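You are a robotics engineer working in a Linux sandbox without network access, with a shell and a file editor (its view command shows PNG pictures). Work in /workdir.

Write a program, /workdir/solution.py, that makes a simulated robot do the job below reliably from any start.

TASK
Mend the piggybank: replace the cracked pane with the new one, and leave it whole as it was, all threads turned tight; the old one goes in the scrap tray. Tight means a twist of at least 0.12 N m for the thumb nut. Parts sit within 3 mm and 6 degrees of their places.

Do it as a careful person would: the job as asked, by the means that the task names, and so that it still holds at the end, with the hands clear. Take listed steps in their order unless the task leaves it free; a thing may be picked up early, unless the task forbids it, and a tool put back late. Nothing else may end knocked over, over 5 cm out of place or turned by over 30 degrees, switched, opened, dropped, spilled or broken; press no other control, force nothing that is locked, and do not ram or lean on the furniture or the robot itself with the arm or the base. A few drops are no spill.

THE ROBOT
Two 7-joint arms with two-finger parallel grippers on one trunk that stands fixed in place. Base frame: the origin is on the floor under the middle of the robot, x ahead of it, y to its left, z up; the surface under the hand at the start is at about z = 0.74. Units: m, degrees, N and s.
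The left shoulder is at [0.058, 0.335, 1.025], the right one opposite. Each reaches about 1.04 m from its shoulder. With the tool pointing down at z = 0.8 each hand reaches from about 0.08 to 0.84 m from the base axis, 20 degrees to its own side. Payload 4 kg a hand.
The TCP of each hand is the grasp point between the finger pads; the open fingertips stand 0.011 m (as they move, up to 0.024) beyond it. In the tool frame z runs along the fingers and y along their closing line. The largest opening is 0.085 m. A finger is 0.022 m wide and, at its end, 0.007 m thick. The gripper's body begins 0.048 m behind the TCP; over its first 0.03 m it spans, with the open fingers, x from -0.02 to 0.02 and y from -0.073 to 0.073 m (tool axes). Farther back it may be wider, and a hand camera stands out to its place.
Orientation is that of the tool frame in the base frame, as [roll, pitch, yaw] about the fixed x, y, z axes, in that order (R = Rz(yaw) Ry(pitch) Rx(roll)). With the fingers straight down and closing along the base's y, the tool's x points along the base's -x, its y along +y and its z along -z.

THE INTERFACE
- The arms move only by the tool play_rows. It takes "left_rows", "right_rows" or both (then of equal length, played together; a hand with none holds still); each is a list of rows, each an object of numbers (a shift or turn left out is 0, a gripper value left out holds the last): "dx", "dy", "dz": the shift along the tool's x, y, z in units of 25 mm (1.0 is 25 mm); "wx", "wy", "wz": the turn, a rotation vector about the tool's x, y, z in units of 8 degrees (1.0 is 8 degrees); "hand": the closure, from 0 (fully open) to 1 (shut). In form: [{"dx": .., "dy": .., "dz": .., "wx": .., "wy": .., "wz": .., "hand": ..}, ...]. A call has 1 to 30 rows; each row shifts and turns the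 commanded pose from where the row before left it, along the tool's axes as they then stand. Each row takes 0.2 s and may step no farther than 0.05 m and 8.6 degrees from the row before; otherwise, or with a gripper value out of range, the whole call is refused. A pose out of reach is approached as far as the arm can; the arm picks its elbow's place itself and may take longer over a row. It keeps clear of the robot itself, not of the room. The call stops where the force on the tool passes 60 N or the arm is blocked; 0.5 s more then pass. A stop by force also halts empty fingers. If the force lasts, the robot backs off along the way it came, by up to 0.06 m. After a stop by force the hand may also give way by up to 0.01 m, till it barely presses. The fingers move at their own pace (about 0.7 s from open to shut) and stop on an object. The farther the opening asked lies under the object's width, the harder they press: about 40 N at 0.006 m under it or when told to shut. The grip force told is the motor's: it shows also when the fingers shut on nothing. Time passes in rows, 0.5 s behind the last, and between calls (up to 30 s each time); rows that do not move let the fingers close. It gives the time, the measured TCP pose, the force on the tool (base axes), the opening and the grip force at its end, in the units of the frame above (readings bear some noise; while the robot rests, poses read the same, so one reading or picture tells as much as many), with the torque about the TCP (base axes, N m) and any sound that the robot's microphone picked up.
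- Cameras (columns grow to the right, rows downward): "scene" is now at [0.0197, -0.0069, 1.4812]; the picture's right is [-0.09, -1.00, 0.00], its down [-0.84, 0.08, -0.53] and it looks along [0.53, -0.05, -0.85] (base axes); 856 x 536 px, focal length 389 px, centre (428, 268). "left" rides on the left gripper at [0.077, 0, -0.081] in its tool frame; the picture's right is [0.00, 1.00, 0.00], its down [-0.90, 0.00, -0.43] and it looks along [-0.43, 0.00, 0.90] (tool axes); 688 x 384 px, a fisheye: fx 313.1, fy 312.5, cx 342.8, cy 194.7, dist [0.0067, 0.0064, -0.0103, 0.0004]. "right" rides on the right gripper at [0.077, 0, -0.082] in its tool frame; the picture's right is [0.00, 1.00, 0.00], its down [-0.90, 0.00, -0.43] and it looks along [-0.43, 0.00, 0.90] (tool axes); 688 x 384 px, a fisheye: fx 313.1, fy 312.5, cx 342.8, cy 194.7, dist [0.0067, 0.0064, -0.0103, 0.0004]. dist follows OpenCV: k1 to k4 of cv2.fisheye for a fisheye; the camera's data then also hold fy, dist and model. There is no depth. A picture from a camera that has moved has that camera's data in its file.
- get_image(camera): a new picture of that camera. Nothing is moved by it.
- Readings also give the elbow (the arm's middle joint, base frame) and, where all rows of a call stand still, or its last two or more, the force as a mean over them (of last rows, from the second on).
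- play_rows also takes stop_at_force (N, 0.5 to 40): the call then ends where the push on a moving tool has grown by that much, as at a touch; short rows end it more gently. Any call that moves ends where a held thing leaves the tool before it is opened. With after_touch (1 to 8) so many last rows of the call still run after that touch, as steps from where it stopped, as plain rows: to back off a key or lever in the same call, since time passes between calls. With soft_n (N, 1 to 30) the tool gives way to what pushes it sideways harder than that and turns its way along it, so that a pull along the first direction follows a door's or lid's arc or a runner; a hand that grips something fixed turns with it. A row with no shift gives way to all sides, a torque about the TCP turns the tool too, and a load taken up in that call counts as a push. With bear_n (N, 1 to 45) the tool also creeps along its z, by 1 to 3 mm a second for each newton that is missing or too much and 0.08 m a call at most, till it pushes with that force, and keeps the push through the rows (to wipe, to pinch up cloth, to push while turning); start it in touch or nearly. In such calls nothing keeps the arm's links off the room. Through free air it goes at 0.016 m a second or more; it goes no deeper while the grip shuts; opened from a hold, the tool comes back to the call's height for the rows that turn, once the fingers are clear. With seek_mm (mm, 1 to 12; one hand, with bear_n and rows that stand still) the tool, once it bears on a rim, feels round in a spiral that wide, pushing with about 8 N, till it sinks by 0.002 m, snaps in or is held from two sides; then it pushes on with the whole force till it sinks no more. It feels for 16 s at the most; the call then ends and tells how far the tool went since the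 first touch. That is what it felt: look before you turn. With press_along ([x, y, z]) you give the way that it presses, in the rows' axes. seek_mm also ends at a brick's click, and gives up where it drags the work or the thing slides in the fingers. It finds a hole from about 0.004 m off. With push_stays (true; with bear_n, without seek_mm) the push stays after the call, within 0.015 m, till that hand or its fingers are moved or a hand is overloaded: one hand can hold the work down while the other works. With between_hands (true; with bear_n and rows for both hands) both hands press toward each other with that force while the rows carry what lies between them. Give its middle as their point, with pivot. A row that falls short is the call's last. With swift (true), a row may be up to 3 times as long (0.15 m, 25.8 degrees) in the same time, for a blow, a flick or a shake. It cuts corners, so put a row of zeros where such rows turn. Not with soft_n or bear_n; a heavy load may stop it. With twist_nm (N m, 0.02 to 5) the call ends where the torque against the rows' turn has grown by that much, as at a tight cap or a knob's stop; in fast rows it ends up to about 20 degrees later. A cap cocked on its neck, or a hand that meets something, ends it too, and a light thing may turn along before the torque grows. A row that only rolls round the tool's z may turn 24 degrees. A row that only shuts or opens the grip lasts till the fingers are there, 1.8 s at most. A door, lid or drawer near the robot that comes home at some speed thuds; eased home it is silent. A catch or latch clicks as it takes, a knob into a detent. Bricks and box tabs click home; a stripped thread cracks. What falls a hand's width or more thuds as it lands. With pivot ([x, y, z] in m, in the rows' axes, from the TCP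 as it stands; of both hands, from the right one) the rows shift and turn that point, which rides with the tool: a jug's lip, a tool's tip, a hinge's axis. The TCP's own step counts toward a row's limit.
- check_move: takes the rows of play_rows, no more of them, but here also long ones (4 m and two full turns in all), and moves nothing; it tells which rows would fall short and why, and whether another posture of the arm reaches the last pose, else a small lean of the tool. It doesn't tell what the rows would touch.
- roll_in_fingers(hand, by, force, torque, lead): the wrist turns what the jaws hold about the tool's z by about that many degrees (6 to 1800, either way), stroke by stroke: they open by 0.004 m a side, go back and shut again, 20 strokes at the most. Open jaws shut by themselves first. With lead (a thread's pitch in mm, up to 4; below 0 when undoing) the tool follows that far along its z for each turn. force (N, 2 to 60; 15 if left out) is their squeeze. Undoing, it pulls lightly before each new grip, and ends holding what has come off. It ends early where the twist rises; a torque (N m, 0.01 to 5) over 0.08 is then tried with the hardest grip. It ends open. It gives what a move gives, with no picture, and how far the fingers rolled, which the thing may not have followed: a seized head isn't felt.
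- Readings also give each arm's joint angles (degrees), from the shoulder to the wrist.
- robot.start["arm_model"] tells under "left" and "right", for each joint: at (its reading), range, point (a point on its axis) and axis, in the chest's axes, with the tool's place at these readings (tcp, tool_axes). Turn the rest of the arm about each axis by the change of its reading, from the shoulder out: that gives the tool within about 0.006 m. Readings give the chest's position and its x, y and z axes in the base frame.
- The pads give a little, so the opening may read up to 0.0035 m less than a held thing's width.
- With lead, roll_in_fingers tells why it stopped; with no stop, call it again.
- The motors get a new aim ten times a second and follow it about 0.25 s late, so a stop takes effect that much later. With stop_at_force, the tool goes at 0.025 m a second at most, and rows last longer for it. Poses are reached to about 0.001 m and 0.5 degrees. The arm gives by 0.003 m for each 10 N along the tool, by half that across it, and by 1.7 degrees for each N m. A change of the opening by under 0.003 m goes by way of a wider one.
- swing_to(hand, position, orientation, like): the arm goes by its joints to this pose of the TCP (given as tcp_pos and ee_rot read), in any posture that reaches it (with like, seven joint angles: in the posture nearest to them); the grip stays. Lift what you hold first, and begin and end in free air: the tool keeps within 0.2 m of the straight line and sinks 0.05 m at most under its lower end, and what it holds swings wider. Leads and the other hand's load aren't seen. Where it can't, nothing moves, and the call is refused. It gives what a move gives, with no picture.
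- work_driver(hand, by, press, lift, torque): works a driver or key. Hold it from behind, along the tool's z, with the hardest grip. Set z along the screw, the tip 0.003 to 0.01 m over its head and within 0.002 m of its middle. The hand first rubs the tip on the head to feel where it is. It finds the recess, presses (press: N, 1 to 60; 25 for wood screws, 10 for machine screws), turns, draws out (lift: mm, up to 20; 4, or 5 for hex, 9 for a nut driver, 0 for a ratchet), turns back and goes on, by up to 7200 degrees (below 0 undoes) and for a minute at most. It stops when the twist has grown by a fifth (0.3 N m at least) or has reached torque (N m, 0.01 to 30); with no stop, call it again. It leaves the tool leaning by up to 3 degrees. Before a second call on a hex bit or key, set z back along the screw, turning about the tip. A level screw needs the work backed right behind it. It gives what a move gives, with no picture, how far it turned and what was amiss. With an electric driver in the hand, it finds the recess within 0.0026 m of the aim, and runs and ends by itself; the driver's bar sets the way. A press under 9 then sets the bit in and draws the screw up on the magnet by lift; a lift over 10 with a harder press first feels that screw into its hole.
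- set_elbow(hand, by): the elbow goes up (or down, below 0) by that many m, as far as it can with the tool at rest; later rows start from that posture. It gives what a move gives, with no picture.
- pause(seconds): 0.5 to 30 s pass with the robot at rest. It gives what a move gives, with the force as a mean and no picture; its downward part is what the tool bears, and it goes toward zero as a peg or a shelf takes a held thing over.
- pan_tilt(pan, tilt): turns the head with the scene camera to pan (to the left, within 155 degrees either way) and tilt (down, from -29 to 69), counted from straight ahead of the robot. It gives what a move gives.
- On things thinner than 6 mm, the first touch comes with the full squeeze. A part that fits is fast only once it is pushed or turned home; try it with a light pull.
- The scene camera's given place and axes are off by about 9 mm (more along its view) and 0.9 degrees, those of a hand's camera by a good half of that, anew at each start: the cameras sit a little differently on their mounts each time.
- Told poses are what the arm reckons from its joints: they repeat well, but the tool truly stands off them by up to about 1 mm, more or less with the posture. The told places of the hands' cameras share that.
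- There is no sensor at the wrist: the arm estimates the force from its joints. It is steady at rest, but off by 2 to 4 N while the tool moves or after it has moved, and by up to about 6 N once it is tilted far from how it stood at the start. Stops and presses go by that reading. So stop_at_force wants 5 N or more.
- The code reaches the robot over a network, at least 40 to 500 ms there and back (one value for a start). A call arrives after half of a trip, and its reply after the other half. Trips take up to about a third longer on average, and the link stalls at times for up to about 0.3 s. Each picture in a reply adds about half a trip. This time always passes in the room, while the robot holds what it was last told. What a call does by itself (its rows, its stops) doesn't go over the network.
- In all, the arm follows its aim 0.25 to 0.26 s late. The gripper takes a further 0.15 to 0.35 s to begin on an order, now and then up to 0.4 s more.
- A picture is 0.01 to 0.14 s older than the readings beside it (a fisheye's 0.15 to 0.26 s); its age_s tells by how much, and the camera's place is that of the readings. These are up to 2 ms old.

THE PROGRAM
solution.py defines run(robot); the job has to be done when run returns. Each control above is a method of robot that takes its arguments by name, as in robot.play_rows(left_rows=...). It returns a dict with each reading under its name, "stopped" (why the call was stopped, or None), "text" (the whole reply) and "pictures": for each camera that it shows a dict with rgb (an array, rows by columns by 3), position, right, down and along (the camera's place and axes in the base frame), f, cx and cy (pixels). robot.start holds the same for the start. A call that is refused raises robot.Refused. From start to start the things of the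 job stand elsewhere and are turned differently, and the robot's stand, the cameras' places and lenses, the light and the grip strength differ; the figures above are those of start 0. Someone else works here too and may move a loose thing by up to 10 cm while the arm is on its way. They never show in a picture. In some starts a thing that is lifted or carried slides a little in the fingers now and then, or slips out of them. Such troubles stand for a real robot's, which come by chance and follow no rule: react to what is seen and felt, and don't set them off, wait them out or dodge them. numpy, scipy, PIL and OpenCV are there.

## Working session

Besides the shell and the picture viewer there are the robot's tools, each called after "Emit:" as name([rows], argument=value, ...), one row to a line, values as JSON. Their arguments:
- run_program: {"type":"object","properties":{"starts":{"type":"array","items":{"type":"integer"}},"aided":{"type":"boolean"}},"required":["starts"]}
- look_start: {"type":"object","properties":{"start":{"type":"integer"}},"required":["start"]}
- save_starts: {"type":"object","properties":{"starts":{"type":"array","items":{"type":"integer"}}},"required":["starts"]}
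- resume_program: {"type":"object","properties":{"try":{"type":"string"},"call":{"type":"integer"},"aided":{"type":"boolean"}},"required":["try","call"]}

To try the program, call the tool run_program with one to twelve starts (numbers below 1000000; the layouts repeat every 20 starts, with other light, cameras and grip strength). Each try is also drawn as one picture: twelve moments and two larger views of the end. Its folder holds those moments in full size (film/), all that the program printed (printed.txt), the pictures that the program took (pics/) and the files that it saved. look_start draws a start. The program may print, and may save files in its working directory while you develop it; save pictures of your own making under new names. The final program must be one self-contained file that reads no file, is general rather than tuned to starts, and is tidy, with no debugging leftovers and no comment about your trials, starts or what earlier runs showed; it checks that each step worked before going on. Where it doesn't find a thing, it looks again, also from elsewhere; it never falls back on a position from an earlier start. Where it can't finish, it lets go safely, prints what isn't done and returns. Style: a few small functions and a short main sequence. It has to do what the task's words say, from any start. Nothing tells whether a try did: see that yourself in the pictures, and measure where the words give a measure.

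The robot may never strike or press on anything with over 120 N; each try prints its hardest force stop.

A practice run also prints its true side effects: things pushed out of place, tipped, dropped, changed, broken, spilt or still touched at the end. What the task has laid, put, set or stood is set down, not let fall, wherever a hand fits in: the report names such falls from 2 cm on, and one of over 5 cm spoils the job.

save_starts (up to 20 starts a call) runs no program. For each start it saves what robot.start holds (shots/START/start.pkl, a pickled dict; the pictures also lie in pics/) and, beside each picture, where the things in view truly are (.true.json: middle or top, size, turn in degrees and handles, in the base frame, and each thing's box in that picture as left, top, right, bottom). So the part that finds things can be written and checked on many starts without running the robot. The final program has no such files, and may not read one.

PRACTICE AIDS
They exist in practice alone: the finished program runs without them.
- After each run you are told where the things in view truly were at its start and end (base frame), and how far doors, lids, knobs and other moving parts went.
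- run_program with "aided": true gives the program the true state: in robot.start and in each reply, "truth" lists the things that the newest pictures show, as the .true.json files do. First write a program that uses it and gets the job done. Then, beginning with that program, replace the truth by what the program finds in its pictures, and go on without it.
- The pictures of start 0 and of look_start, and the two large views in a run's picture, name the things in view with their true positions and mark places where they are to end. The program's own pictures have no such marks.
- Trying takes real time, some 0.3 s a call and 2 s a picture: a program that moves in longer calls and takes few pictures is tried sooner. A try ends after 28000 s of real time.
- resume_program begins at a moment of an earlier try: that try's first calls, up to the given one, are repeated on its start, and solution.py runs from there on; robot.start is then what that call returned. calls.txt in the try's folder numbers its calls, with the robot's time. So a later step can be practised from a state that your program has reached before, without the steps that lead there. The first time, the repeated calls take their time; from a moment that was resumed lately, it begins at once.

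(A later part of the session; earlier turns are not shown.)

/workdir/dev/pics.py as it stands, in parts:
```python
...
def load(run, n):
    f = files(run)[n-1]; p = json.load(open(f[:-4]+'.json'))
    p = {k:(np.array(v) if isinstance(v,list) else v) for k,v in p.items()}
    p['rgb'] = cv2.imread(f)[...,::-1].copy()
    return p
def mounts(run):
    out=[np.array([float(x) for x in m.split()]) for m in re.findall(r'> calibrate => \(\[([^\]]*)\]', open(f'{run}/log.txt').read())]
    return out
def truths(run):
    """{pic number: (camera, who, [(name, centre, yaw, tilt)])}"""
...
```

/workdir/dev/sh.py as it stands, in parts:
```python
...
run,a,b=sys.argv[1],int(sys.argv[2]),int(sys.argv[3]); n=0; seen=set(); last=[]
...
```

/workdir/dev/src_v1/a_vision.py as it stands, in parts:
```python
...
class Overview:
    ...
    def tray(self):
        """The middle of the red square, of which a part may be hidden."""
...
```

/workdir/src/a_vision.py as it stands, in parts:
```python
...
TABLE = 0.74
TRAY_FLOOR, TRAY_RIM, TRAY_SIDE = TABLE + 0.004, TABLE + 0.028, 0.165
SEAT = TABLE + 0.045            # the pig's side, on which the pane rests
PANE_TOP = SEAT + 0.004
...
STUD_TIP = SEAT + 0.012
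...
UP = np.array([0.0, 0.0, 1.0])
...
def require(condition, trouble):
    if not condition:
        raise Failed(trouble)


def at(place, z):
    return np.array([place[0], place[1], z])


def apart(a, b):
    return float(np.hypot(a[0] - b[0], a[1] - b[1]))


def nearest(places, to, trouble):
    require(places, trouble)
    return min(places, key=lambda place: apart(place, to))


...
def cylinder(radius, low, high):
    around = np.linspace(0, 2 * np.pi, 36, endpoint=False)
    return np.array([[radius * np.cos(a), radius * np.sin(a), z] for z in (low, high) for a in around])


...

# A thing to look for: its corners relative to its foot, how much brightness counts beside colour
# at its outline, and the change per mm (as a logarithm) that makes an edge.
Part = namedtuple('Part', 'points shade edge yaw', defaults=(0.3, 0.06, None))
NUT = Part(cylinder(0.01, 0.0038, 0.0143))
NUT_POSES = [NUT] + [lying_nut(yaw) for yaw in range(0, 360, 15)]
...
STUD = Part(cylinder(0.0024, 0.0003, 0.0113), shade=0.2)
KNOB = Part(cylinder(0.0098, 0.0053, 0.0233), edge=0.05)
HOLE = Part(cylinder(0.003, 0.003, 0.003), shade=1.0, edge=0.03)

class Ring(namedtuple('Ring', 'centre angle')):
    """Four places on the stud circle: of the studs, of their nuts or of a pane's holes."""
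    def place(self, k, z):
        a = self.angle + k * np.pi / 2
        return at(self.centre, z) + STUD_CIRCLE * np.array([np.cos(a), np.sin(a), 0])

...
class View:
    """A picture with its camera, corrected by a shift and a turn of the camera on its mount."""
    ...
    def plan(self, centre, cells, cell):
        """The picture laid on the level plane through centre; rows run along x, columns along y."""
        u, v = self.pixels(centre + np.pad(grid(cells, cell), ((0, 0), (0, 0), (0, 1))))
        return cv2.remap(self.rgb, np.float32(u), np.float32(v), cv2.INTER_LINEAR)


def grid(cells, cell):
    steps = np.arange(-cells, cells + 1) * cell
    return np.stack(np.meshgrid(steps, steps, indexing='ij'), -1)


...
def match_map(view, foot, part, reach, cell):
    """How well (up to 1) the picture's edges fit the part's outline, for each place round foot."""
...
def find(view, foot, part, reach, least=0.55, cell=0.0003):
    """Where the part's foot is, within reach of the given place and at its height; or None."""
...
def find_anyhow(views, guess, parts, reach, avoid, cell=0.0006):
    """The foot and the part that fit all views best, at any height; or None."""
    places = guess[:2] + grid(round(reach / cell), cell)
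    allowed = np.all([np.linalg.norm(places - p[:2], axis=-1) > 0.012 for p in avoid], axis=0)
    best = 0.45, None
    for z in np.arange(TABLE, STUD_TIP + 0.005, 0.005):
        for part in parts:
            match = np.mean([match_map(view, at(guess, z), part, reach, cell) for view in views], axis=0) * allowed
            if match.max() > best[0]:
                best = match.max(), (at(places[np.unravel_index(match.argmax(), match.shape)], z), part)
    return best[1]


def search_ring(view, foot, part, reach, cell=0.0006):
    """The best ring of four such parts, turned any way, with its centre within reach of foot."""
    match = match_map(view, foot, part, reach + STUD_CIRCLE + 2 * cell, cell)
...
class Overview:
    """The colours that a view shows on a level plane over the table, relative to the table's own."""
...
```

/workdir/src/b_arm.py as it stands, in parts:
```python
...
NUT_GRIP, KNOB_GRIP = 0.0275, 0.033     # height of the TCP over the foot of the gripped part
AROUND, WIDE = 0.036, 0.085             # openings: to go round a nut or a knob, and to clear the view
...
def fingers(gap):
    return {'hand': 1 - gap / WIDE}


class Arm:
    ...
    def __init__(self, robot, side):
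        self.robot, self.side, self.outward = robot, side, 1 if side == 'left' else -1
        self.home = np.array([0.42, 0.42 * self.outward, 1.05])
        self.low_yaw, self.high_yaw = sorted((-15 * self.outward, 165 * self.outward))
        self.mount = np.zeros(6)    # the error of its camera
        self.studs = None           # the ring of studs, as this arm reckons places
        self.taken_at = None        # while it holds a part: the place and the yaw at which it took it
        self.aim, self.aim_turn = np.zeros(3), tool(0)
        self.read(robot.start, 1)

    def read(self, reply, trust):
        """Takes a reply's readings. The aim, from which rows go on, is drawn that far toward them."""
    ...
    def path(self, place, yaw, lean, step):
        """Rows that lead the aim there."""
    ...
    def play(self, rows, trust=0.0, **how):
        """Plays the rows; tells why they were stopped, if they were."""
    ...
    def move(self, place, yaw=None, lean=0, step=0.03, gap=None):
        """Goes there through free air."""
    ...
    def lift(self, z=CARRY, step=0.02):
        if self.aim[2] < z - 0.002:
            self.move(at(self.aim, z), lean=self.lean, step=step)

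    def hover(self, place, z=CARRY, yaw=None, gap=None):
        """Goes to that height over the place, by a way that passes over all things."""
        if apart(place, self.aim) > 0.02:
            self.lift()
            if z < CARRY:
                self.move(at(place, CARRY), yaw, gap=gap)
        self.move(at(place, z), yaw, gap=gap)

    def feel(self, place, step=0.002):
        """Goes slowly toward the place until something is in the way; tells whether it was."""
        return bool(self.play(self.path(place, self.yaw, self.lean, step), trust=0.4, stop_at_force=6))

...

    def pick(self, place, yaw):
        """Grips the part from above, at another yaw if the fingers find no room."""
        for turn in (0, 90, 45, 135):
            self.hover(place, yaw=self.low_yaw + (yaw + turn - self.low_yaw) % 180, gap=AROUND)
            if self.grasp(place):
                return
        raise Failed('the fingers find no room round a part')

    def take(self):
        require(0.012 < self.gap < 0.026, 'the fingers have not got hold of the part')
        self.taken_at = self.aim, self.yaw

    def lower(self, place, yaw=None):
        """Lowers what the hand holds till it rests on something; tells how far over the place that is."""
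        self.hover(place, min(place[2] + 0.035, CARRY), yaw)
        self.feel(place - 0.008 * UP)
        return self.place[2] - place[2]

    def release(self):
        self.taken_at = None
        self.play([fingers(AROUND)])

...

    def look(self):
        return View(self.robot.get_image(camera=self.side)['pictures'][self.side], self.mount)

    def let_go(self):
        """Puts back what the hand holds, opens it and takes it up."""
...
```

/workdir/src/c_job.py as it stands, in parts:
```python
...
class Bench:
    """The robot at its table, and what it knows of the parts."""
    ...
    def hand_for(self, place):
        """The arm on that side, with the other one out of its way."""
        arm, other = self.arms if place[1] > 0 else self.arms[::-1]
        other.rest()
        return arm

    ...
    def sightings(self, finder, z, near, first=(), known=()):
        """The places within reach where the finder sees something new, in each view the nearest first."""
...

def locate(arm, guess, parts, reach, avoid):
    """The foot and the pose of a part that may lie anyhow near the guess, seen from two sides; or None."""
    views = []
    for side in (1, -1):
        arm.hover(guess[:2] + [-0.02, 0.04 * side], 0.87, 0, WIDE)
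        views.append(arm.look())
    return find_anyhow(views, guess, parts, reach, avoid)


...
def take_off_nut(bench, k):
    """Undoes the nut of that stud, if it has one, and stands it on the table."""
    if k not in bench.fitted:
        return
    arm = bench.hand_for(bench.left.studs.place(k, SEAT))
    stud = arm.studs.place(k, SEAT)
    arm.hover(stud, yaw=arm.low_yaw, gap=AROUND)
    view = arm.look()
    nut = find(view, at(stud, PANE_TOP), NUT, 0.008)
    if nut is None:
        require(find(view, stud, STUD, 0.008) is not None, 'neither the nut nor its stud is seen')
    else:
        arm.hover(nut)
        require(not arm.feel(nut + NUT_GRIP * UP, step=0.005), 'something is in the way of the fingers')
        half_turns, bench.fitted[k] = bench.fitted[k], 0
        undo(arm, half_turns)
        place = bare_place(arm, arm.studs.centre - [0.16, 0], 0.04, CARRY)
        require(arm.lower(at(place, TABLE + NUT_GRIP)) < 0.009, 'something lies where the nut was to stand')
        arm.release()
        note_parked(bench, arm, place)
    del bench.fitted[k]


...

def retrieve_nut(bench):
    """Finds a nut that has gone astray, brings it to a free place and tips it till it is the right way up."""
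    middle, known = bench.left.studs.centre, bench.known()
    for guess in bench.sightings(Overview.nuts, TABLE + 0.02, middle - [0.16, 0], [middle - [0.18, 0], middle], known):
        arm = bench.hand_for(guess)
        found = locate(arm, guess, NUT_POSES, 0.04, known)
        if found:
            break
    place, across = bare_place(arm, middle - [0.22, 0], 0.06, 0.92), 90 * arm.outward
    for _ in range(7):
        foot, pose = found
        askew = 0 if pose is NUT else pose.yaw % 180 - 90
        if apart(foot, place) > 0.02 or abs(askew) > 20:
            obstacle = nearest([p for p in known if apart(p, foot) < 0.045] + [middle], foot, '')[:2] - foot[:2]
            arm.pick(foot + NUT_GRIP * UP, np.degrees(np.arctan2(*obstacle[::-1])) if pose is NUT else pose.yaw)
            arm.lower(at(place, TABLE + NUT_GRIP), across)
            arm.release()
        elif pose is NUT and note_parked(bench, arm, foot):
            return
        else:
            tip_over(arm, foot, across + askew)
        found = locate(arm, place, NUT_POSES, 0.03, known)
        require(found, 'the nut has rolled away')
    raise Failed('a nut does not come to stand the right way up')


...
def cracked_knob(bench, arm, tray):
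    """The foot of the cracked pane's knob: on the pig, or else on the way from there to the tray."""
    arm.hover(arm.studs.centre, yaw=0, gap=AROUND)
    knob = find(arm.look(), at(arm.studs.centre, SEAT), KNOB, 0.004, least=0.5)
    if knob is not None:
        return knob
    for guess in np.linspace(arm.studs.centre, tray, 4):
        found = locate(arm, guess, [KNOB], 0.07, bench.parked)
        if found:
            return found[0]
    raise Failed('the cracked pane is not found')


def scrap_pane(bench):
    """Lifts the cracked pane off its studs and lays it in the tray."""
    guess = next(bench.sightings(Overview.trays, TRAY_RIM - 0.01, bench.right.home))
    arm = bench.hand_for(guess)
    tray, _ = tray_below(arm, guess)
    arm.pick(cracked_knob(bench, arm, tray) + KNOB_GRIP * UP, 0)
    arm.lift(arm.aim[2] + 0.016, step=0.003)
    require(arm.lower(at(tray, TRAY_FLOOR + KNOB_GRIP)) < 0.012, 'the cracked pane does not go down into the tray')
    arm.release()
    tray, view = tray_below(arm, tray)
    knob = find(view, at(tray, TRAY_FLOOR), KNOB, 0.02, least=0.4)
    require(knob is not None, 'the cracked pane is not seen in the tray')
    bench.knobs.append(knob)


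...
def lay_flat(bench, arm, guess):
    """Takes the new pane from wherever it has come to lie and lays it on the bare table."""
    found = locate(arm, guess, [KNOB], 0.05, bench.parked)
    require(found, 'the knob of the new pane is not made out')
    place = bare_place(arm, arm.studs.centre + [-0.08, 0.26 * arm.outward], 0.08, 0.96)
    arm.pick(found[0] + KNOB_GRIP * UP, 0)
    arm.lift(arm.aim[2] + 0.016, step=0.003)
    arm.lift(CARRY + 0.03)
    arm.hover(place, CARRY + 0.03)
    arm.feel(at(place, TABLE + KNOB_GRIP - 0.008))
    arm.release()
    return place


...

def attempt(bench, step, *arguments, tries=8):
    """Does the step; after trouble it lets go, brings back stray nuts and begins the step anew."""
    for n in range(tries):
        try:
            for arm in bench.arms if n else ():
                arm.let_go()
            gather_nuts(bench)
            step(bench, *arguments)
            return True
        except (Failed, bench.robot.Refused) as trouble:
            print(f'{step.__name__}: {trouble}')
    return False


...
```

View /workdir/view/m.png

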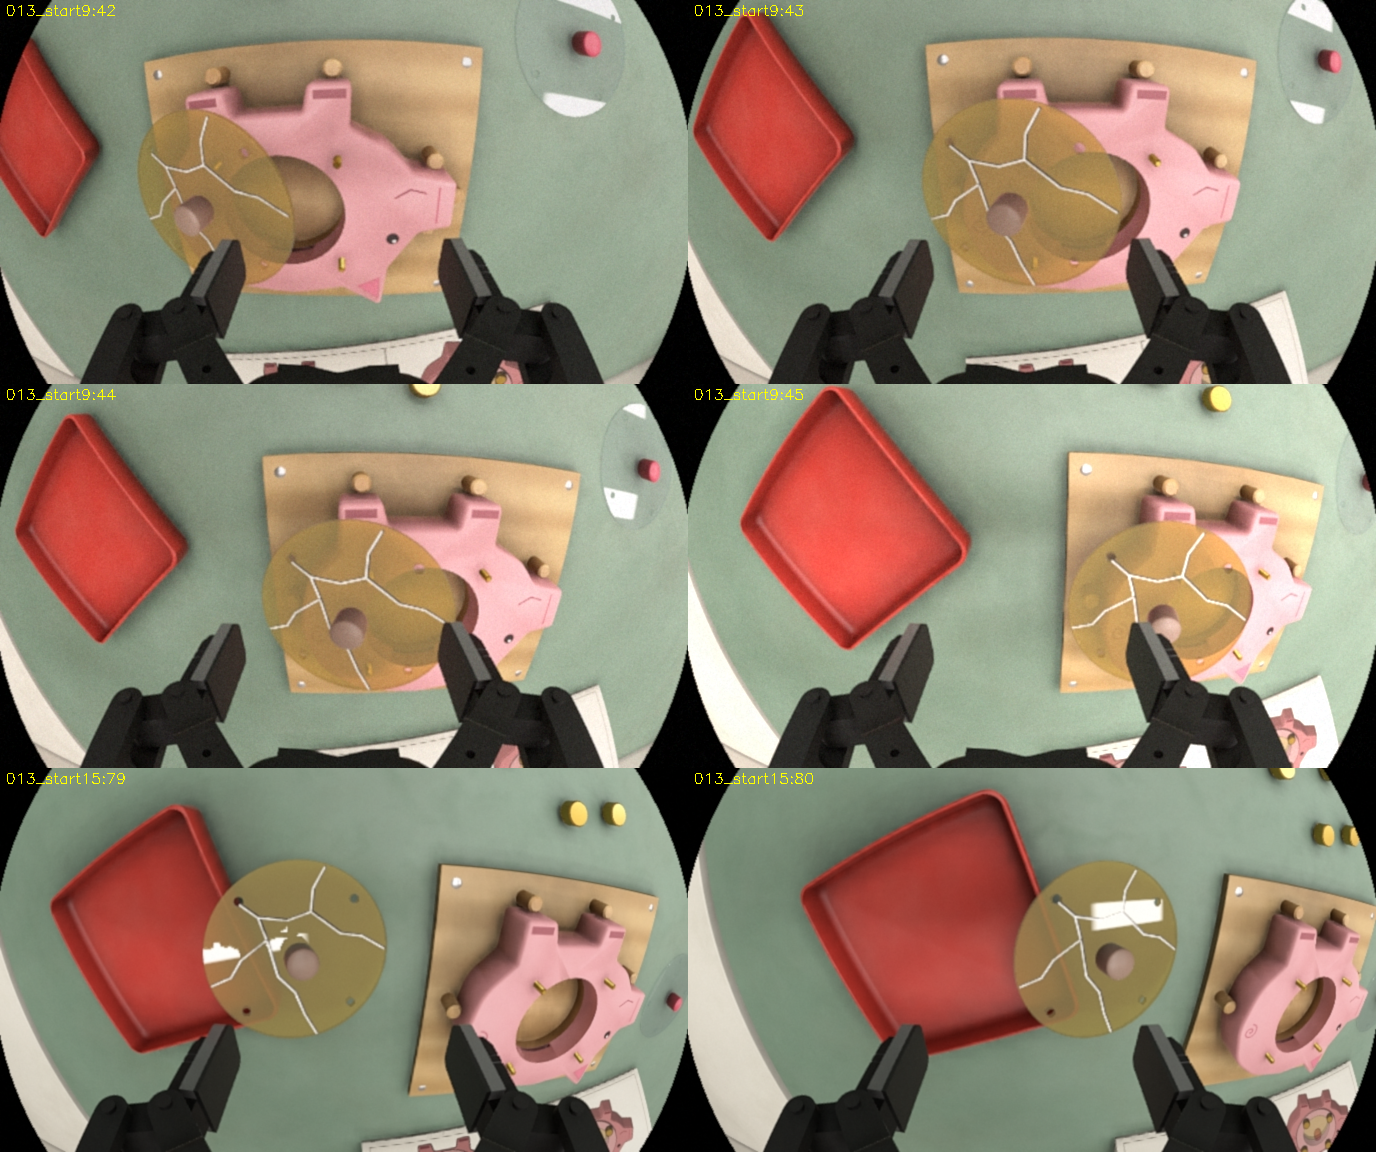

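```bash
cd /workdir; cat > dev/t18.py <<'EOF'
import sys,re,time; sys.path.insert(0,'dev'); sys.path.insert(0,'.')
import pics, numpy as np
exec(open('src/a_vision.py').read())
def tilted(t,a):
    R=Rotation.from_rotvec(np.radians(t)*np.array([np.cos(np.radians(a)),np.sin(np.radians(a)),0]))
    return KNOB._replace(points=R.apply(KNOB.points-0.0143*UP)+0.0143*UP, yaw=(t,a))
POSES=[KNOB]+[tilted(20,a) for a in range(0,360,60)]
def anyhow(views,guess,parts,reach,cell=0.0006):
    places = guess[:2] + grid(round(reach / cell), cell); out=[]
    for z in np.arange(TABLE, STUD_TIP + 0.01, 0.005):
        for part in parts:
            m=np.mean([match_map(v,at(guess,z),part,reach,cell) for v in views],axis=0)
            out.append((m.max(),at(places[np.unravel_index(m.argmax(),m.shape)],z),part.yaw))
    return sorted(out,key=lambda o:-o[0])
for run,lim in (('013_start9',50),('013_start12',90),('013_start15',83)):
    R='runs/'+run; M=pics.mounts(R); T=pics.truths(R); pic=0; pane={}
    for l in open(R+'/log.txt'):
        m=re.match(r'#\d+ \S* PIC (\d+) (\w+)',l)
        if m:
            pic,cam=int(m.group(1)),m.group(2)
            for n,c,y,t in T[pic][2]:
                if 'pane' in n: pane[n]=(c,t)
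        if 'find_anyhow' in l and '(KNOB)' in l and pic<=lim:
            g=np.array([float(x) for x in re.search(r'\[([^\]]*)\]',l).group(1).split()])
            vs=[View(pics.load(R,p),M[cam=='right']) for p in (pic-1,pic)]
            t0=time.time(); o=anyhow(vs,g,POSES,0.07); dt=time.time()-t0
            up=[x for x in o if x[2] is None][0]; tr=pane['cracked pane' if cam=='right' else 'new pane']
            other=[x for x in o if apart(x[1],tr[0])>0.02]
            print(run,pic,'truth',tr[0],tr[1],'in reach' if np.abs(tr[0][:2]-g[:2]).max()<0.07 else '--------','| best %.2f'%o[0][0],o[0][1].round(3),o[0][2],'| upright %.2f'%up[0],'| junk %.2f'%(other[0][0] if other else 0),'%.0fs'%dt,flush=True)
EOF
python3 dev/t18.py; python3 - <<'EOF'
import json,glob
for s in (2,3,19,4,10):
    for f in glob.glob(f'/workdir/shots/{s}/pics/*scene*.true.json'):
        d=json.load(open(f)); d=d if isinstance(d,list) else d.get('things',d)
        for t in d:
            if t['name'] in('leaflet','piggy bank'): print(s,{k:v for k,v in t.items() if k!='box'})
EOF
```

```text
013_start9 43 truth [ 0.588 -0.001  0.806] 14.0 in reach | best 0.36 [ 0.589 -0.     0.795] (20, 0) | upright 0.29 | junk 0.30 5s
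013_start9 45 truth [ 0.588 -0.001  0.806] 14.0 in reach | best 0.39 [ 0.583 -0.     0.8  ] (20, 240) | upright 0.36 | junk 0.31 6s
013_start9 47 truth [ 0.588 -0.001  0.806] 14.0 -------- | best 0.31 [ 0.552 -0.143  0.75 ] (20, 180) | upright 0.31 | junk 0.31 6s
013_start9 49 truth [ 0.588 -0.001  0.806] 14.0 -------- | best 0.31 [ 0.595 -0.183  0.74 ] (20, 0) | upright 0.27 | junk 0.31 6s
013_start12 43 truth [ 0.612 -0.107  0.766] 13.0 -------- | best 0.25 [0.625 0.02  0.8  ] (20, 60) | upright 0.24 | junk 0.25 5s
013_start12 45 truth [ 0.612 -0.107  0.766] 13.0 in reach | best 0.42 [ 0.611 -0.105  0.755] (20, 0) | upright 0.31 | junk 0.31 6s
013_start12 47 truth [ 0.612 -0.107  0.766] 13.0 in reach | best 0.49 [ 0.61  -0.105  0.755] None | upright 0.49 | junk 0.35 6s
013_start12 52 truth [ 0.628 -0.196  0.774] 17.0 -------- | best 0.26 [ 0.659 -0.003  0.755] (20, 240) | upright 0.24 | junk 0.26 5s
013_start12 54 truth [ 0.628 -0.196  0.774] 17.0 -------- | best 0.26 [0.653 0.004 0.76 ] (20, 60) | upright 0.24 | junk 0.26 6s
013_start12 56 truth [ 0.628 -0.196  0.774] 17.0 in reach | best 0.43 [ 0.626 -0.194  0.765] (20, 0) | upright 0.33 | junk 0.33 5s
013_start12 58 truth [ 0.628 -0.196  0.774] 17.0 in reach | best 0.50 [ 0.625 -0.196  0.765] (20, 180) | upright 0.46 | junk 0.36 6s
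013_start12 69 truth [0.593 0.103 0.807] 9.0 in reach | best 0.72 [0.593 0.102 0.795] (20, 240) | upright 0.52 | junk 0.29 5s
013_start12 79 truth [0.548 0.163 0.786] 24.0 in reach | best 0.66 [0.546 0.163 0.775] (20, 240) | upright 0.48 | junk 0.35 6s
013_start12 89 truth [0.602 0.048 0.797] 0.0 in reach | best 0.74 [0.602 0.047 0.785] (20, 300) | upright 0.63 | junk 0.34 5s
013_start15 67 truth [ 0.567 -0.112  0.757] 4.0 -------- | best 0.29 [0.616 0.02  0.805] (20, 240) | upright 0.24 | junk 0.29 6s
013_start15 69 truth [ 0.567 -0.112  0.757] 4.0 in reach | best 0.53 [ 0.568 -0.111  0.745] (20, 0) | upright 0.36 | junk 0.35 5s
013_start15 71 truth [ 0.567 -0.112  0.757] 4.0 in reach | best 0.60 [ 0.567 -0.111  0.745] (20, 180) | upright 0.48 | junk 0.36 6s
013_start15 76 truth [ 0.55  -0.152  0.771] 18.0 -------- | best 0.28 [0.615 0.082 0.805] (20, 300) | upright 0.23 | junk 0.28 5s
013_start15 78 truth [ 0.55  -0.152  0.771] 18.0 -------- | best 0.30 [ 0.542 -0.106  0.78 ] (20, 300) | upright 0.26 | junk 0.30 6s
013_start15 80 truth [ 0.55  -0.152  0.771] 18.0 in reach | best 0.59 [ 0.549 -0.151  0.76 ] (20, 240) | upright 0.37 | junk 0.34 5s
013_start15 82 truth [ 0.55  -0.152  0.771] 18.0 -------- | best 0.36 [ 0.607 -0.213  0.745] (20, 300) | upright 0.35 | junk 0.36 6s
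2 {'name': 'piggy bank', 'centre': [0.552, 0.015, 0.773], 'size': [0.203, 0.172, 0.048], 'yaw': -90.0, 'tilt': 0, 'foot_top_z': [0.749, 0.797]}
2 {'name': 'leaflet', 'centre': [0.794, 0.047, 0.873], 'size': [0.42, 0.193, 0.265], 'yaw': -78.0, 'tilt': 0, 'foot_top_z': [0.74, 1.005]}
3 {'name': 'piggy bank', 'centre': [0.602, 0.015, 0.773], 'size': [0.203, 0.172, 0.048], 'yaw': -90.0, 'tilt': 0, 'foot_top_z': [0.749, 0.797]}
3 {'name': 'leaflet', 'centre': [0.854, 0.111, 0.873], 'size': [0.42, 0.193, 0.265], 'yaw': -90.0, 'tilt': 0, 'foot_top_z': [0.74, 1.005]}
19 {'name': 'piggy bank', 'centre': [0.552, -0.035, 0.773], 'size': [0.203, 0.172, 0.048], 'yaw': -90.0, 'tilt': 0, 'foot_top_z': [0.749, 0.797]}
4 {'name': 'piggy bank', 'centre': [0.602, 0.115, 0.773], 'size': [0.203, 0.172, 0.048], 'yaw': -90.0, 'tilt': 0, 'foot_top_z': [0.749, 0.797]}
10 {'name': 'piggy bank', 'centre': [0.602, -0.035, 0.773], 'size': [0.203, 0.172, 0.048], 'yaw': -90.0, 'tilt': 0, 'foot_top_z': [0.749, 0.797]}
10 {'name': 'leaflet', 'centre': [0.822, 0.076, 0.873], 'size': [0.42, 0.193, 0.265], 'yaw': -85.0, 'tilt': 0, 'foot_top_z': [0.74, 1.005]}
```

```bash
cd /workdir; cat > dev/t19.py <<'EOF'
import sys; sys.path.insert(0,'dev')
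import pics, numpy as np
exec(open('src/a_vision.py').read())
R='runs/013_start12'; M=pics.mounts(R); ims=[]
for p,z in ((14,0.785),(15,0.785)):
    v=View(pics.load(R,p),M[0]); im=np.uint8(np.clip(v.plan(np.array([0.57,0.05,z]),320,0.0004),0,255))[...,::-1].copy()
    for i in range(-12,13):
        c=320+i*25; cv2.line(im,(c,0),(c,8),(0,0,0),1); cv2.line(im,(0,c),(8,c),(0,0,0),1)
        if i%2==0: cv2.putText(im,str(i*10),(c-10,20),0,0.35,(0,0,0)); cv2.putText(im,str(i*10-30),(10,c+4),0,0.35,(0,0,0))
    ims.append(im)
cv2.imwrite('view/m.png',np.hstack(ims))
EOF
python3 dev/t19.py
```

```text
(no output)
```

View /workdir/view/m.png

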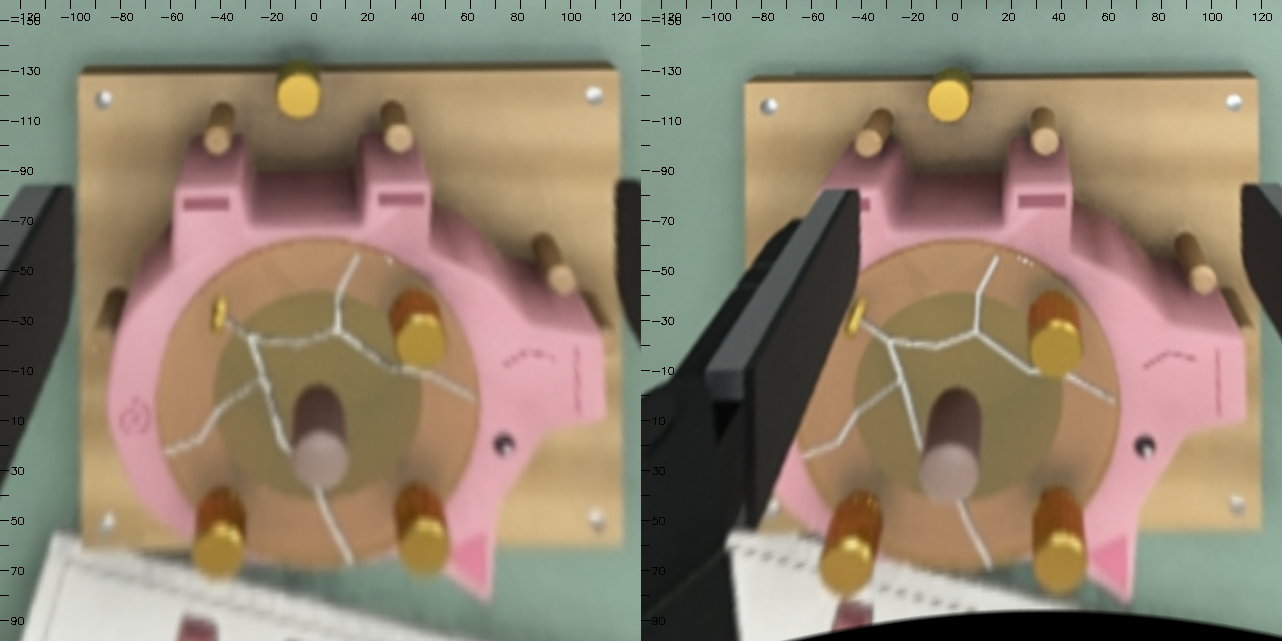

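```bash
cd /workdir; cat > dev/t20.py <<'EOF'
import sys,re,time; sys.path.insert(0,'dev'); sys.path.insert(0,'.')
import pics, numpy as np
exec(open('src/a_vision.py').read())
def tilted(K,t,a):
    R=Rotation.from_rotvec(np.radians(t)*np.array([np.cos(np.radians(a)),np.sin(np.radians(a)),0]))
    return K._replace(points=R.apply(K.points-0.0143*UP)+0.0143*UP, yaw=(t,a))
def anyhow(views,guess,parts,reach,cell,dil):
    places = guess[:2] + grid(round(reach / cell), cell); best=np.zeros(places.shape[:2])
    for z in np.arange(TABLE, STUD_TIP + 0.01, 0.005):
        for part in parts:
            ms=[match_map(v,at(guess,z),part,reach,cell) for v in views]
            if dil: ms=[cv2.dilate(m,np.ones((dil,dil))) for m in ms]
            best=np.maximum(best,np.mean(ms,axis=0))
    return places,best
cases=[]
for run,lim in (('013_start9',50),('013_start12',90),('013_start15',83)):
    R='runs/'+run; M=pics.mounts(R); T=pics.truths(R); pic=0; pane={}
    for l in open(R+'/log.txt'):
        m=re.match(r'#\d+ \S* PIC (\d+) (\w+)',l)
        if m:
            pic,cam=int(m.group(1)),m.group(2)
            for n,c,y,t in T[pic][2]:
                if 'pane' in n: pane[n]=(c,t)
        if 'find_anyhow' in l and '(KNOB)' in l and pic<=lim:
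            g=np.array([float(x) for x in re.search(r'\[([^\]]*)\]',l).group(1).split()])
            cases.append(([View(pics.load(R,p),M[cam=='right']) for p in (pic-1,pic)],g,pane['cracked pane' if cam=='right' else 'new pane'][0]))
for shade,edge,cell,dil,tilts in eval(sys.argv[1]):
    K=KNOB._replace(shade=shade,edge=edge); P=[K]+([tilted(K,tilts,a) for a in range(0,360,60)] if tilts else [])
    t0=time.time(); true=[]; junk=[]
    for vs,g,tr in cases:
        pl,b=anyhow(vs,g,P,0.07,cell,dil); d=np.linalg.norm(pl-tr[:2],axis=-1)
        if np.abs(tr[:2]-g[:2]).max()<0.066: true.append(b[d<0.006].max())
        junk.append(b[d>0.02].max())
    print(shade,edge,cell,dil,tilts,'true',' '.join('%.2f'%x for x in true),'| junk',' '.join('%.2f'%x for x in sorted(junk)[-3:]),'%.1fs'%((time.time()-t0)/len(cases)),flush=True)
EOF
(python3 dev/t20.py "[(0.3,0.05,0.001,0,20),(0.1,0.05,0.001,0,20),(0.1,0.025,0.001,0,20),(0,0.025,0.001,0,20),(0.1,0.025,0.001,0,0),(0.1,0.025,0.001,2,20)]" > /tmp/a.txt &
python3 dev/t20.py "[(0.1,0.025,0.0006,0,20),(0.1,0.025,0.0006,3,20),(0.1,0.025,0.0006,3,0)]" > /tmp/b.txt; wait); cat /tmp/a.txt /tmp/b.txt
```

```text
0.3 0.05 0.001 0 20 true 0.31 0.32 0.34 0.40 0.35 0.42 0.58 0.56 0.62 0.43 0.49 0.49 | junk 0.32 0.32 0.32 2.4s
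0.1 0.05 0.001 0 20 true 0.29 0.29 0.30 0.36 0.31 0.37 0.57 0.55 0.61 0.36 0.42 0.43 | junk 0.30 0.30 0.33 2.3s
0.1 0.025 0.001 0 20 true 0.43 0.42 0.48 0.54 0.47 0.53 0.68 0.66 0.72 0.57 0.63 0.64 | junk 0.37 0.38 0.39 2.4s
0 0.025 0.001 0 20 true 0.43 0.42 0.47 0.54 0.46 0.52 0.67 0.66 0.72 0.55 0.60 0.63 | junk 0.37 0.38 0.40 2.4s
0.1 0.025 0.001 0 0 true 0.28 0.41 0.30 0.54 0.32 0.51 0.54 0.48 0.63 0.41 0.56 0.44 | junk 0.34 0.34 0.35 0.3s
0.1 0.025 0.001 2 20 true 0.44 0.45 0.49 0.55 0.49 0.53 0.69 0.69 0.74 0.57 0.63 0.65 | junk 0.39 0.39 0.40 2.4s
0.1 0.025 0.0006 0 20 true 0.50 0.48 0.57 0.64 0.56 0.59 0.81 0.76 0.83 0.66 0.73 0.74 | junk 0.42 0.42 0.42 5.3s
0.1 0.025 0.0006 3 20 true 0.51 0.52 0.58 0.64 0.58 0.59 0.81 0.81 0.85 0.67 0.73 0.76 | junk 0.44 0.44 0.46 5.4s
0.1 0.025 0.0006 3 0 true 0.35 0.48 0.36 0.64 0.36 0.59 0.66 0.55 0.74 0.45 0.64 0.50 | junk 0.39 0.42 0.43 0.8s
```

```bash
cd /workdir; python3 - <<'EOF'
import re
def sub(path, old, new):
    s=open(path).read(); assert s.count(old)==1,(path,old,s.count(old)); open(path,'w').write(s.replace(old,new))
A,B,C='src/a_vision.py','src/b_arm.py','src/c_job.py'
sub(A,'''# A thing to look for:''','''def leaning_knob(yaw):
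    """The knob of a pane that has fallen aslant on something."""
    points = Rotation.from_euler('yz', [20, yaw], degrees=True).apply(cylinder(0.0098, -0.009, 0.009))
    return Part(points + 0.0143 * UP, shade=0.1, edge=0.025)


# A thing to look for:''')
sub(A,'''HOLE = Part(''','''KNOB_POSES = [KNOB] + [leaning_knob(yaw) for yaw in range(0, 360, 60)]
HOLE = Part(''')
sub(A,'''    """The foot and the part that fit all views best, at any height; or None."""''','''    """The foot and the part that fit all views best, at any height, after the measure of their fit."""''')
sub(A,'''    best = 0.45, None
    for z in np.arange(TABLE''','''    best = 0, None
    for z in np.arange(TABLE''')
sub(A,'''part)
    return best[1]


def search_ring''','''part)
    return best


def search_ring''')
sub(B,'''        self.studs = None ''','''        self.aside = 0              # how far to the side it steps for a picture
        self.studs = None ''')
sub(B,'''    def look(self):
''','''    def look(self):
        if self.aside:
            self.move(self.aim + self.aim_turn.apply([0, self.aside, 0]))
''')
sub(C,'''def locate(arm, guess, parts, reach, avoid):
    """The foot and the pose of a part that may lie anyhow near the guess, seen from two sides; or None."""
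    views = []
    for side in (1, -1):
        arm.hover(guess[:2] + [-0.02, 0.04 * side], 0.87, 0, WIDE)
        views.append(arm.look())
    return find_anyhow(views, guess, parts, reach, avoid)
''','''def locate(arm, guesses, parts, reach, avoid):
    """The foot and the pose of a part that may lie anyhow near a guess, seen from two sides; or None."""
    finds = [(0.45, None)]
    for guess in guesses:
        views = []
        for side in (1, -1):
            arm.hover(guess[:2] + [-0.02, 0.04 * side], 0.87, 0, WIDE)
            views.append(arm.look())
        finds.append(find_anyhow(views, guess, parts, reach, avoid))
    return max(finds, key=lambda fit: fit[0])[1]
''')
sub(C,'''    view = arm.look()
    nut = find(view, at(stud, PANE_TOP), NUT, 0.008)
    if nut is None:
        require(find(view, stud, STUD, 0.008) is not None, 'neither the nut nor its stud is seen')
    else:
''','''    nut = find(arm.look(), at(stud, PANE_TOP), NUT, 0.008)
    require(nut is not None or not bench.fitted[k], 'a nut is not seen on its stud')
    if nut is not None:
''')
sub(C,'''def retrieve_nut(bench):
    """Finds a nut that has gone astray, brings it to a free place and tips it till it is the right way up."""
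    middle, known = bench.left.studs.centre, bench.known()
    for guess in bench.sightings(Overview.nuts, TABLE + 0.02, middle - [0.16, 0], [middle - [0.18, 0], middle], known):
        arm = bench.hand_for(guess)
        found = locate(arm, guess, NUT_POSES, 0.04, known)
        if found:
            break
    place''','''def draw_out(arm, foot):
    """Draws a nut out of a corner beside the pig, under the tips of the shut fingers."""
    away = at(foot[:2] - arm.studs.centre, 0) / apart(foot, arm.studs.centre)
    for side in (0, 0.007, -0.007):
        tips = foot + 0.005 * away + side * np.cross(UP, away)
        arm.lift()
        arm.hover(tips, yaw=arm.yaw_like(bearing(foot, arm.studs.centre)), gap=0)
        if arm.feel(tips + 0.03 * UP, step=0.005) and arm.place[2] < foot[2] + 0.05:
            arm.play(arm.path(arm.aim + 0.03 * away, arm.yaw, 0, 0.003), trust=1, bear_n=5, stop_at_force=12)
            return


def pick_stray(arm, foot, pose, known):
    """Grips a stray nut, past the nearest obstacle; if the pig is in the way, draws it out for the next try."""
    obstacle = nearest([p for p in known if apart(p, foot) < 0.045] or [arm.studs.centre], foot, '')
    try:
        arm.pick(foot + NUT_GRIP * UP, bearing(foot, obstacle) if pose is NUT else pose.yaw)
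    except Failed:
        if foot[2] < SEAT - 0.02 and apart(foot, arm.studs.centre) < 0.14:
            draw_out(arm, foot)
        raise


def stray_nut(bench):
    """The nearer arm, and the foot and pose of a nut that is not where it belongs."""
    middle, known = bench.left.studs.centre, bench.known()
    for guess in bench.sightings(Overview.nuts, TABLE + 0.02, middle - [0.16, 0], [middle - [0.18, 0], middle], known):
        if guess[0] < middle[0] + 0.12:     # farther back stands the leaflet
            arm = bench.hand_for(guess)
            found = locate(arm, [guess], NUT_POSES, 0.04, known)
            if found:
                return arm, found


def retrieve_nut(bench):
    """Brings a stray nut to a free place and tips it till it is the right way up."""
    (arm, found), middle, known = stray_nut(bench), bench.left.studs.centre, bench.known()
    place''')
sub(C,'''            obstacle = nearest([p for p in known if apart(p, foot) < 0.045] + [middle], foot, '')[:2] - foot[:2]
            arm.pick(foot + NUT_GRIP * UP, np.degrees(np.arctan2(*obstacle[::-1])) if pose is NUT else pose.yaw)
''','''            pick_stray(arm, foot, pose, known)
''')
sub(C,'''locate(arm, place, NUT_POSES''','''locate(arm, [place], NUT_POSES''')
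sub(A,'''def nearest(''','''def bearing(a, b):
    return np.degrees(np.arctan2(b[1] - a[1], b[0] - a[0]))


def nearest(''')
sub(B,'''    def pick(self, place, yaw):''','''    def yaw_like(self, yaw):
        """That yaw or its opposite, whichever the wrist can take."""
        return self.low_yaw + (yaw - self.low_yaw) % 180

    def pick(self, place, yaw):''')
sub(B,'''yaw=self.low_yaw + (yaw + turn - self.low_yaw) % 180, gap''','''yaw=self.yaw_like(yaw + turn), gap''')
sub(C,'''on the pig, or else on the way from there to the tray."""''','''on the pig, or else on or beside the way from there to the tray."""''')
sub(C,'''    for guess in np.linspace(arm.studs.centre, tray, 4):
        found = locate(arm, guess, [KNOB], 0.07, bench.parked)
''','''    for beside in (0, -0.1, 0.06):
        found = locate(arm, np.linspace(arm.studs.centre, tray, 4) + [beside, 0], KNOB_POSES, 0.07, bench.parked)
''')
sub(C,'''    require(arm.lower(at(tray, TRAY_FLOOR + KNOB_GRIP)) < 0.012, 'the cracked pane does not go down into the tray')
    arm.release()
''','''    short = arm.lower(at(tray, TRAY_FLOOR + KNOB_GRIP))
    arm.release()
    require(short < 0.012, 'the cracked pane has not gone down to the floor of the tray')
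''')
sub(C,'''locate(arm, guess, [KNOB], 0.05''','''locate(arm, [guess], KNOB_POSES, 0.05''')
sub(C,'''def attempt(bench, step, *arguments, tries=8):
    """Does the step; after trouble it lets go, brings back stray nuts and begins the step anew."""
    for n in range(tries):
        try:
            for arm in bench.arms if n else ():
''','''def attempt(bench, step, *arguments):
    """Does the step; after trouble it lets go, brings back stray nuts and begins anew, looking from other places."""
    for n, aside in enumerate((0, 0, 0, 0.015, -0.015, 0, 0.015, -0.015, 0, 0.015, -0.015, 0)):
        bench.left.aside = bench.right.aside = aside
        try:
            for arm in bench.arms if n else ():
''')
EOF
cat > dev/mkresume.py <<'EOF'
# mkresume.py RUN 'python statements run with bench, robot' > dev/er.py
import sys,re
L=open(f'runs/{sys.argv[1]}/log.txt').read()
c=re.findall(r'> calibrate => \(\[([^\]]*)\], Ring\(([^)]*)\)\)',L)
print('\n\ndef run(robot):\n    bench = Bench(robot)')
for arm,(m,r) in zip(('left','right'),c):
    r=[float(x) for x in r.split()]
    print(f'    bench.{arm}.mount, bench.{arm}.studs = np.array({[float(x) for x in m.split()]}), Ring(np.array({r[:2]}), np.radians({r[2]}))')
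print('    bench.knobs = [at(bench.left.studs.centre, SEAT)]')
for l in sys.argv[2].split(';;'): print('    '+l.strip())
EOF
python3 dev/mkresume.py 013_start3 "bench.fitted[2] = 0;; print(attempt(bench, take_off_nut, 2));; print(attempt(bench, lambda b: None))" > dev/er.py; cat dev/er.py; dev/build.sh dev/er.py; python3 dev/sh.py 013_start3 45 52 | cut -c1-150
```

```text
def run(robot):
    bench = Bench(robot)
    bench.left.mount, bench.left.studs = np.array([0.0024, 0.0037, -0.0061, -0.004, -0.0017, -0.0052]), Ring(np.array([0.5992, 0.0004]), np.radians(44.84))
    bench.right.mount, bench.right.studs = np.array([-0.0006, 0.0024, 0.0152, -0.0005, 0.0048, 0.0161]), Ring(np.array([0.6011, 0.0001]), np.radians(44.56))
    bench.knobs = [at(bench.left.studs.centre, SEAT)]
    bench.fitted[2] = 0
    print(attempt(bench, take_off_nut, 2))
    print(attempt(bench, lambda b: None))
946 solution.py
#45 attempt.take_off_nut.bare_place.hover.lift.move   t=146.7 r [0.5628 -0.0385 0.8502] [-179.9 -0.1 -135.2] F [-1.1 0.1 0.3] Tz -0.06 gap 0.0185 39.5
** DROP take_off_nut at 0.034 of 0.100
#46 attempt.take_off_nut.bare_place.hover   t=150.3 r [0.4709 -0.0002 0.8507] [-179.9 0.2 -179.9] F [0.23 -0.74 1.27] Tz 0.12 gap 0.0 32.3
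!! FAILED attempt.take_off_nut.bare_place.hover.read a part has slipped out of the right hand
#47 attempt.let_go pause {'seconds': 0.5} t=151.5 r [0.4709 -0.0002 0.8507] [-179.9 0.2 -179.9] F [0.29 -0.94 1.01] Tz 0.09 gap 0.0 31.8
#48 attempt.let_go pause {'seconds': 0.5} t=152.6 r [0.4709 -0.0002 0.8507] [-179.9 0.2 -179.9] F [0.51 -0.9 1.23] Tz 0.05 gap 0.0 31.7
#49 attempt.let_go.release   t=154.1 r [0.4709 -0.0002 0.8507] [-179.9 0.2 -179.9] F [0.46 -0.95 1.33] Tz 0.02 gap 0.0359 0.0
#50 attempt.take_off_nut.hover.move   t=159.6 r [0.5628 -0.0376 0.8501] [-179.5 0.1 15.1] F [-0.3 0.0 1.0] Tz 0.02 gap 0.0359 0.1
#51 attempt.take_off_nut.look PIC 013 right
       T thumb nut [0.51 -0.016 0.756] yaw -93.0 tilt 0 [0.749 0.764]
    > find [0.5626 -0.0377 0.7890] NUT 0.0080 => None score 0.26
    > find [0.5626 -0.0377 0.7850] STUD 0.0080 => None score 0.51
!! FAILED attempt.take_off_nut.require neither the nut nor its stud is seen
#52 attempt.let_go pause {'seconds': 0.5} t=160.9 r [0.5628 -0.0377 0.8502] [-179.5 0.1 15.1] F [0.15 0.45 0.94] Tz 0.02 gap 0.0359 0.0
```

Emit:
resume_program(try="013_start3", call=49, aided=true)

```text
start 3: the program ran to its end; ended at 411 s after 111 calls; force stops 0; side effects: none; picture: runs/014_start3/film.png
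truly, at the start (base frame, m): new pane middle [0.577, 0.275, 0.752], turned -85.0 degrees; thumb nut middle [0.638, -0.038, 0.796], turned -90.0 degrees; thumb nut middle [0.638, 0.038, 0.796], turned -90.0 degrees; thumb nut middle [0.562, 0.038, 0.796], turned -90.0 degrees; thumb nut middle [0.562, -0.038, 0.796], turned -90.0 degrees; cracked pane middle [0.6, 0.0, 0.797], turned -90.0 degrees; pig scrap top [0.604, -0.195, 0.744], turned -89.0 degrees; scrap tray middle [0.604, -0.195, 0.754], turned -89.0 degrees; piggy bank middle [0.602, 0.015, 0.773], turned -90.0 degrees; leaflet middle [0.854, 0.111, 0.873], turned -90.0 degrees
truly, at the end (base frame, m): new pane middle [0.577, 0.275, 0.752], turned -85.0 degrees; thumb nut middle [0.639, -0.038, 0.796], turned -89.0 degrees; thumb nut middle [0.639, 0.039, 0.796], turned -89.0 degrees; thumb nut middle [0.562, 0.038, 0.796], turned -89.0 degrees; thumb nut middle [0.369, 0.017, 0.747], turned -157.0 degrees; cracked pane middle [0.601, 0.0, 0.797], turned -89.0 degrees; pig scrap top [0.604, -0.195, 0.744], turned -89.0 degrees; piggy bank middle [0.603, 0.015, 0.773], turned -89.0 degrees; scrap tray middle [0.604, -0.195, 0.754], turned -89.0 degrees
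True
<lambda>: the fingers find no room round a part
<lambda>: a part has slipped out of the right hand
True
```

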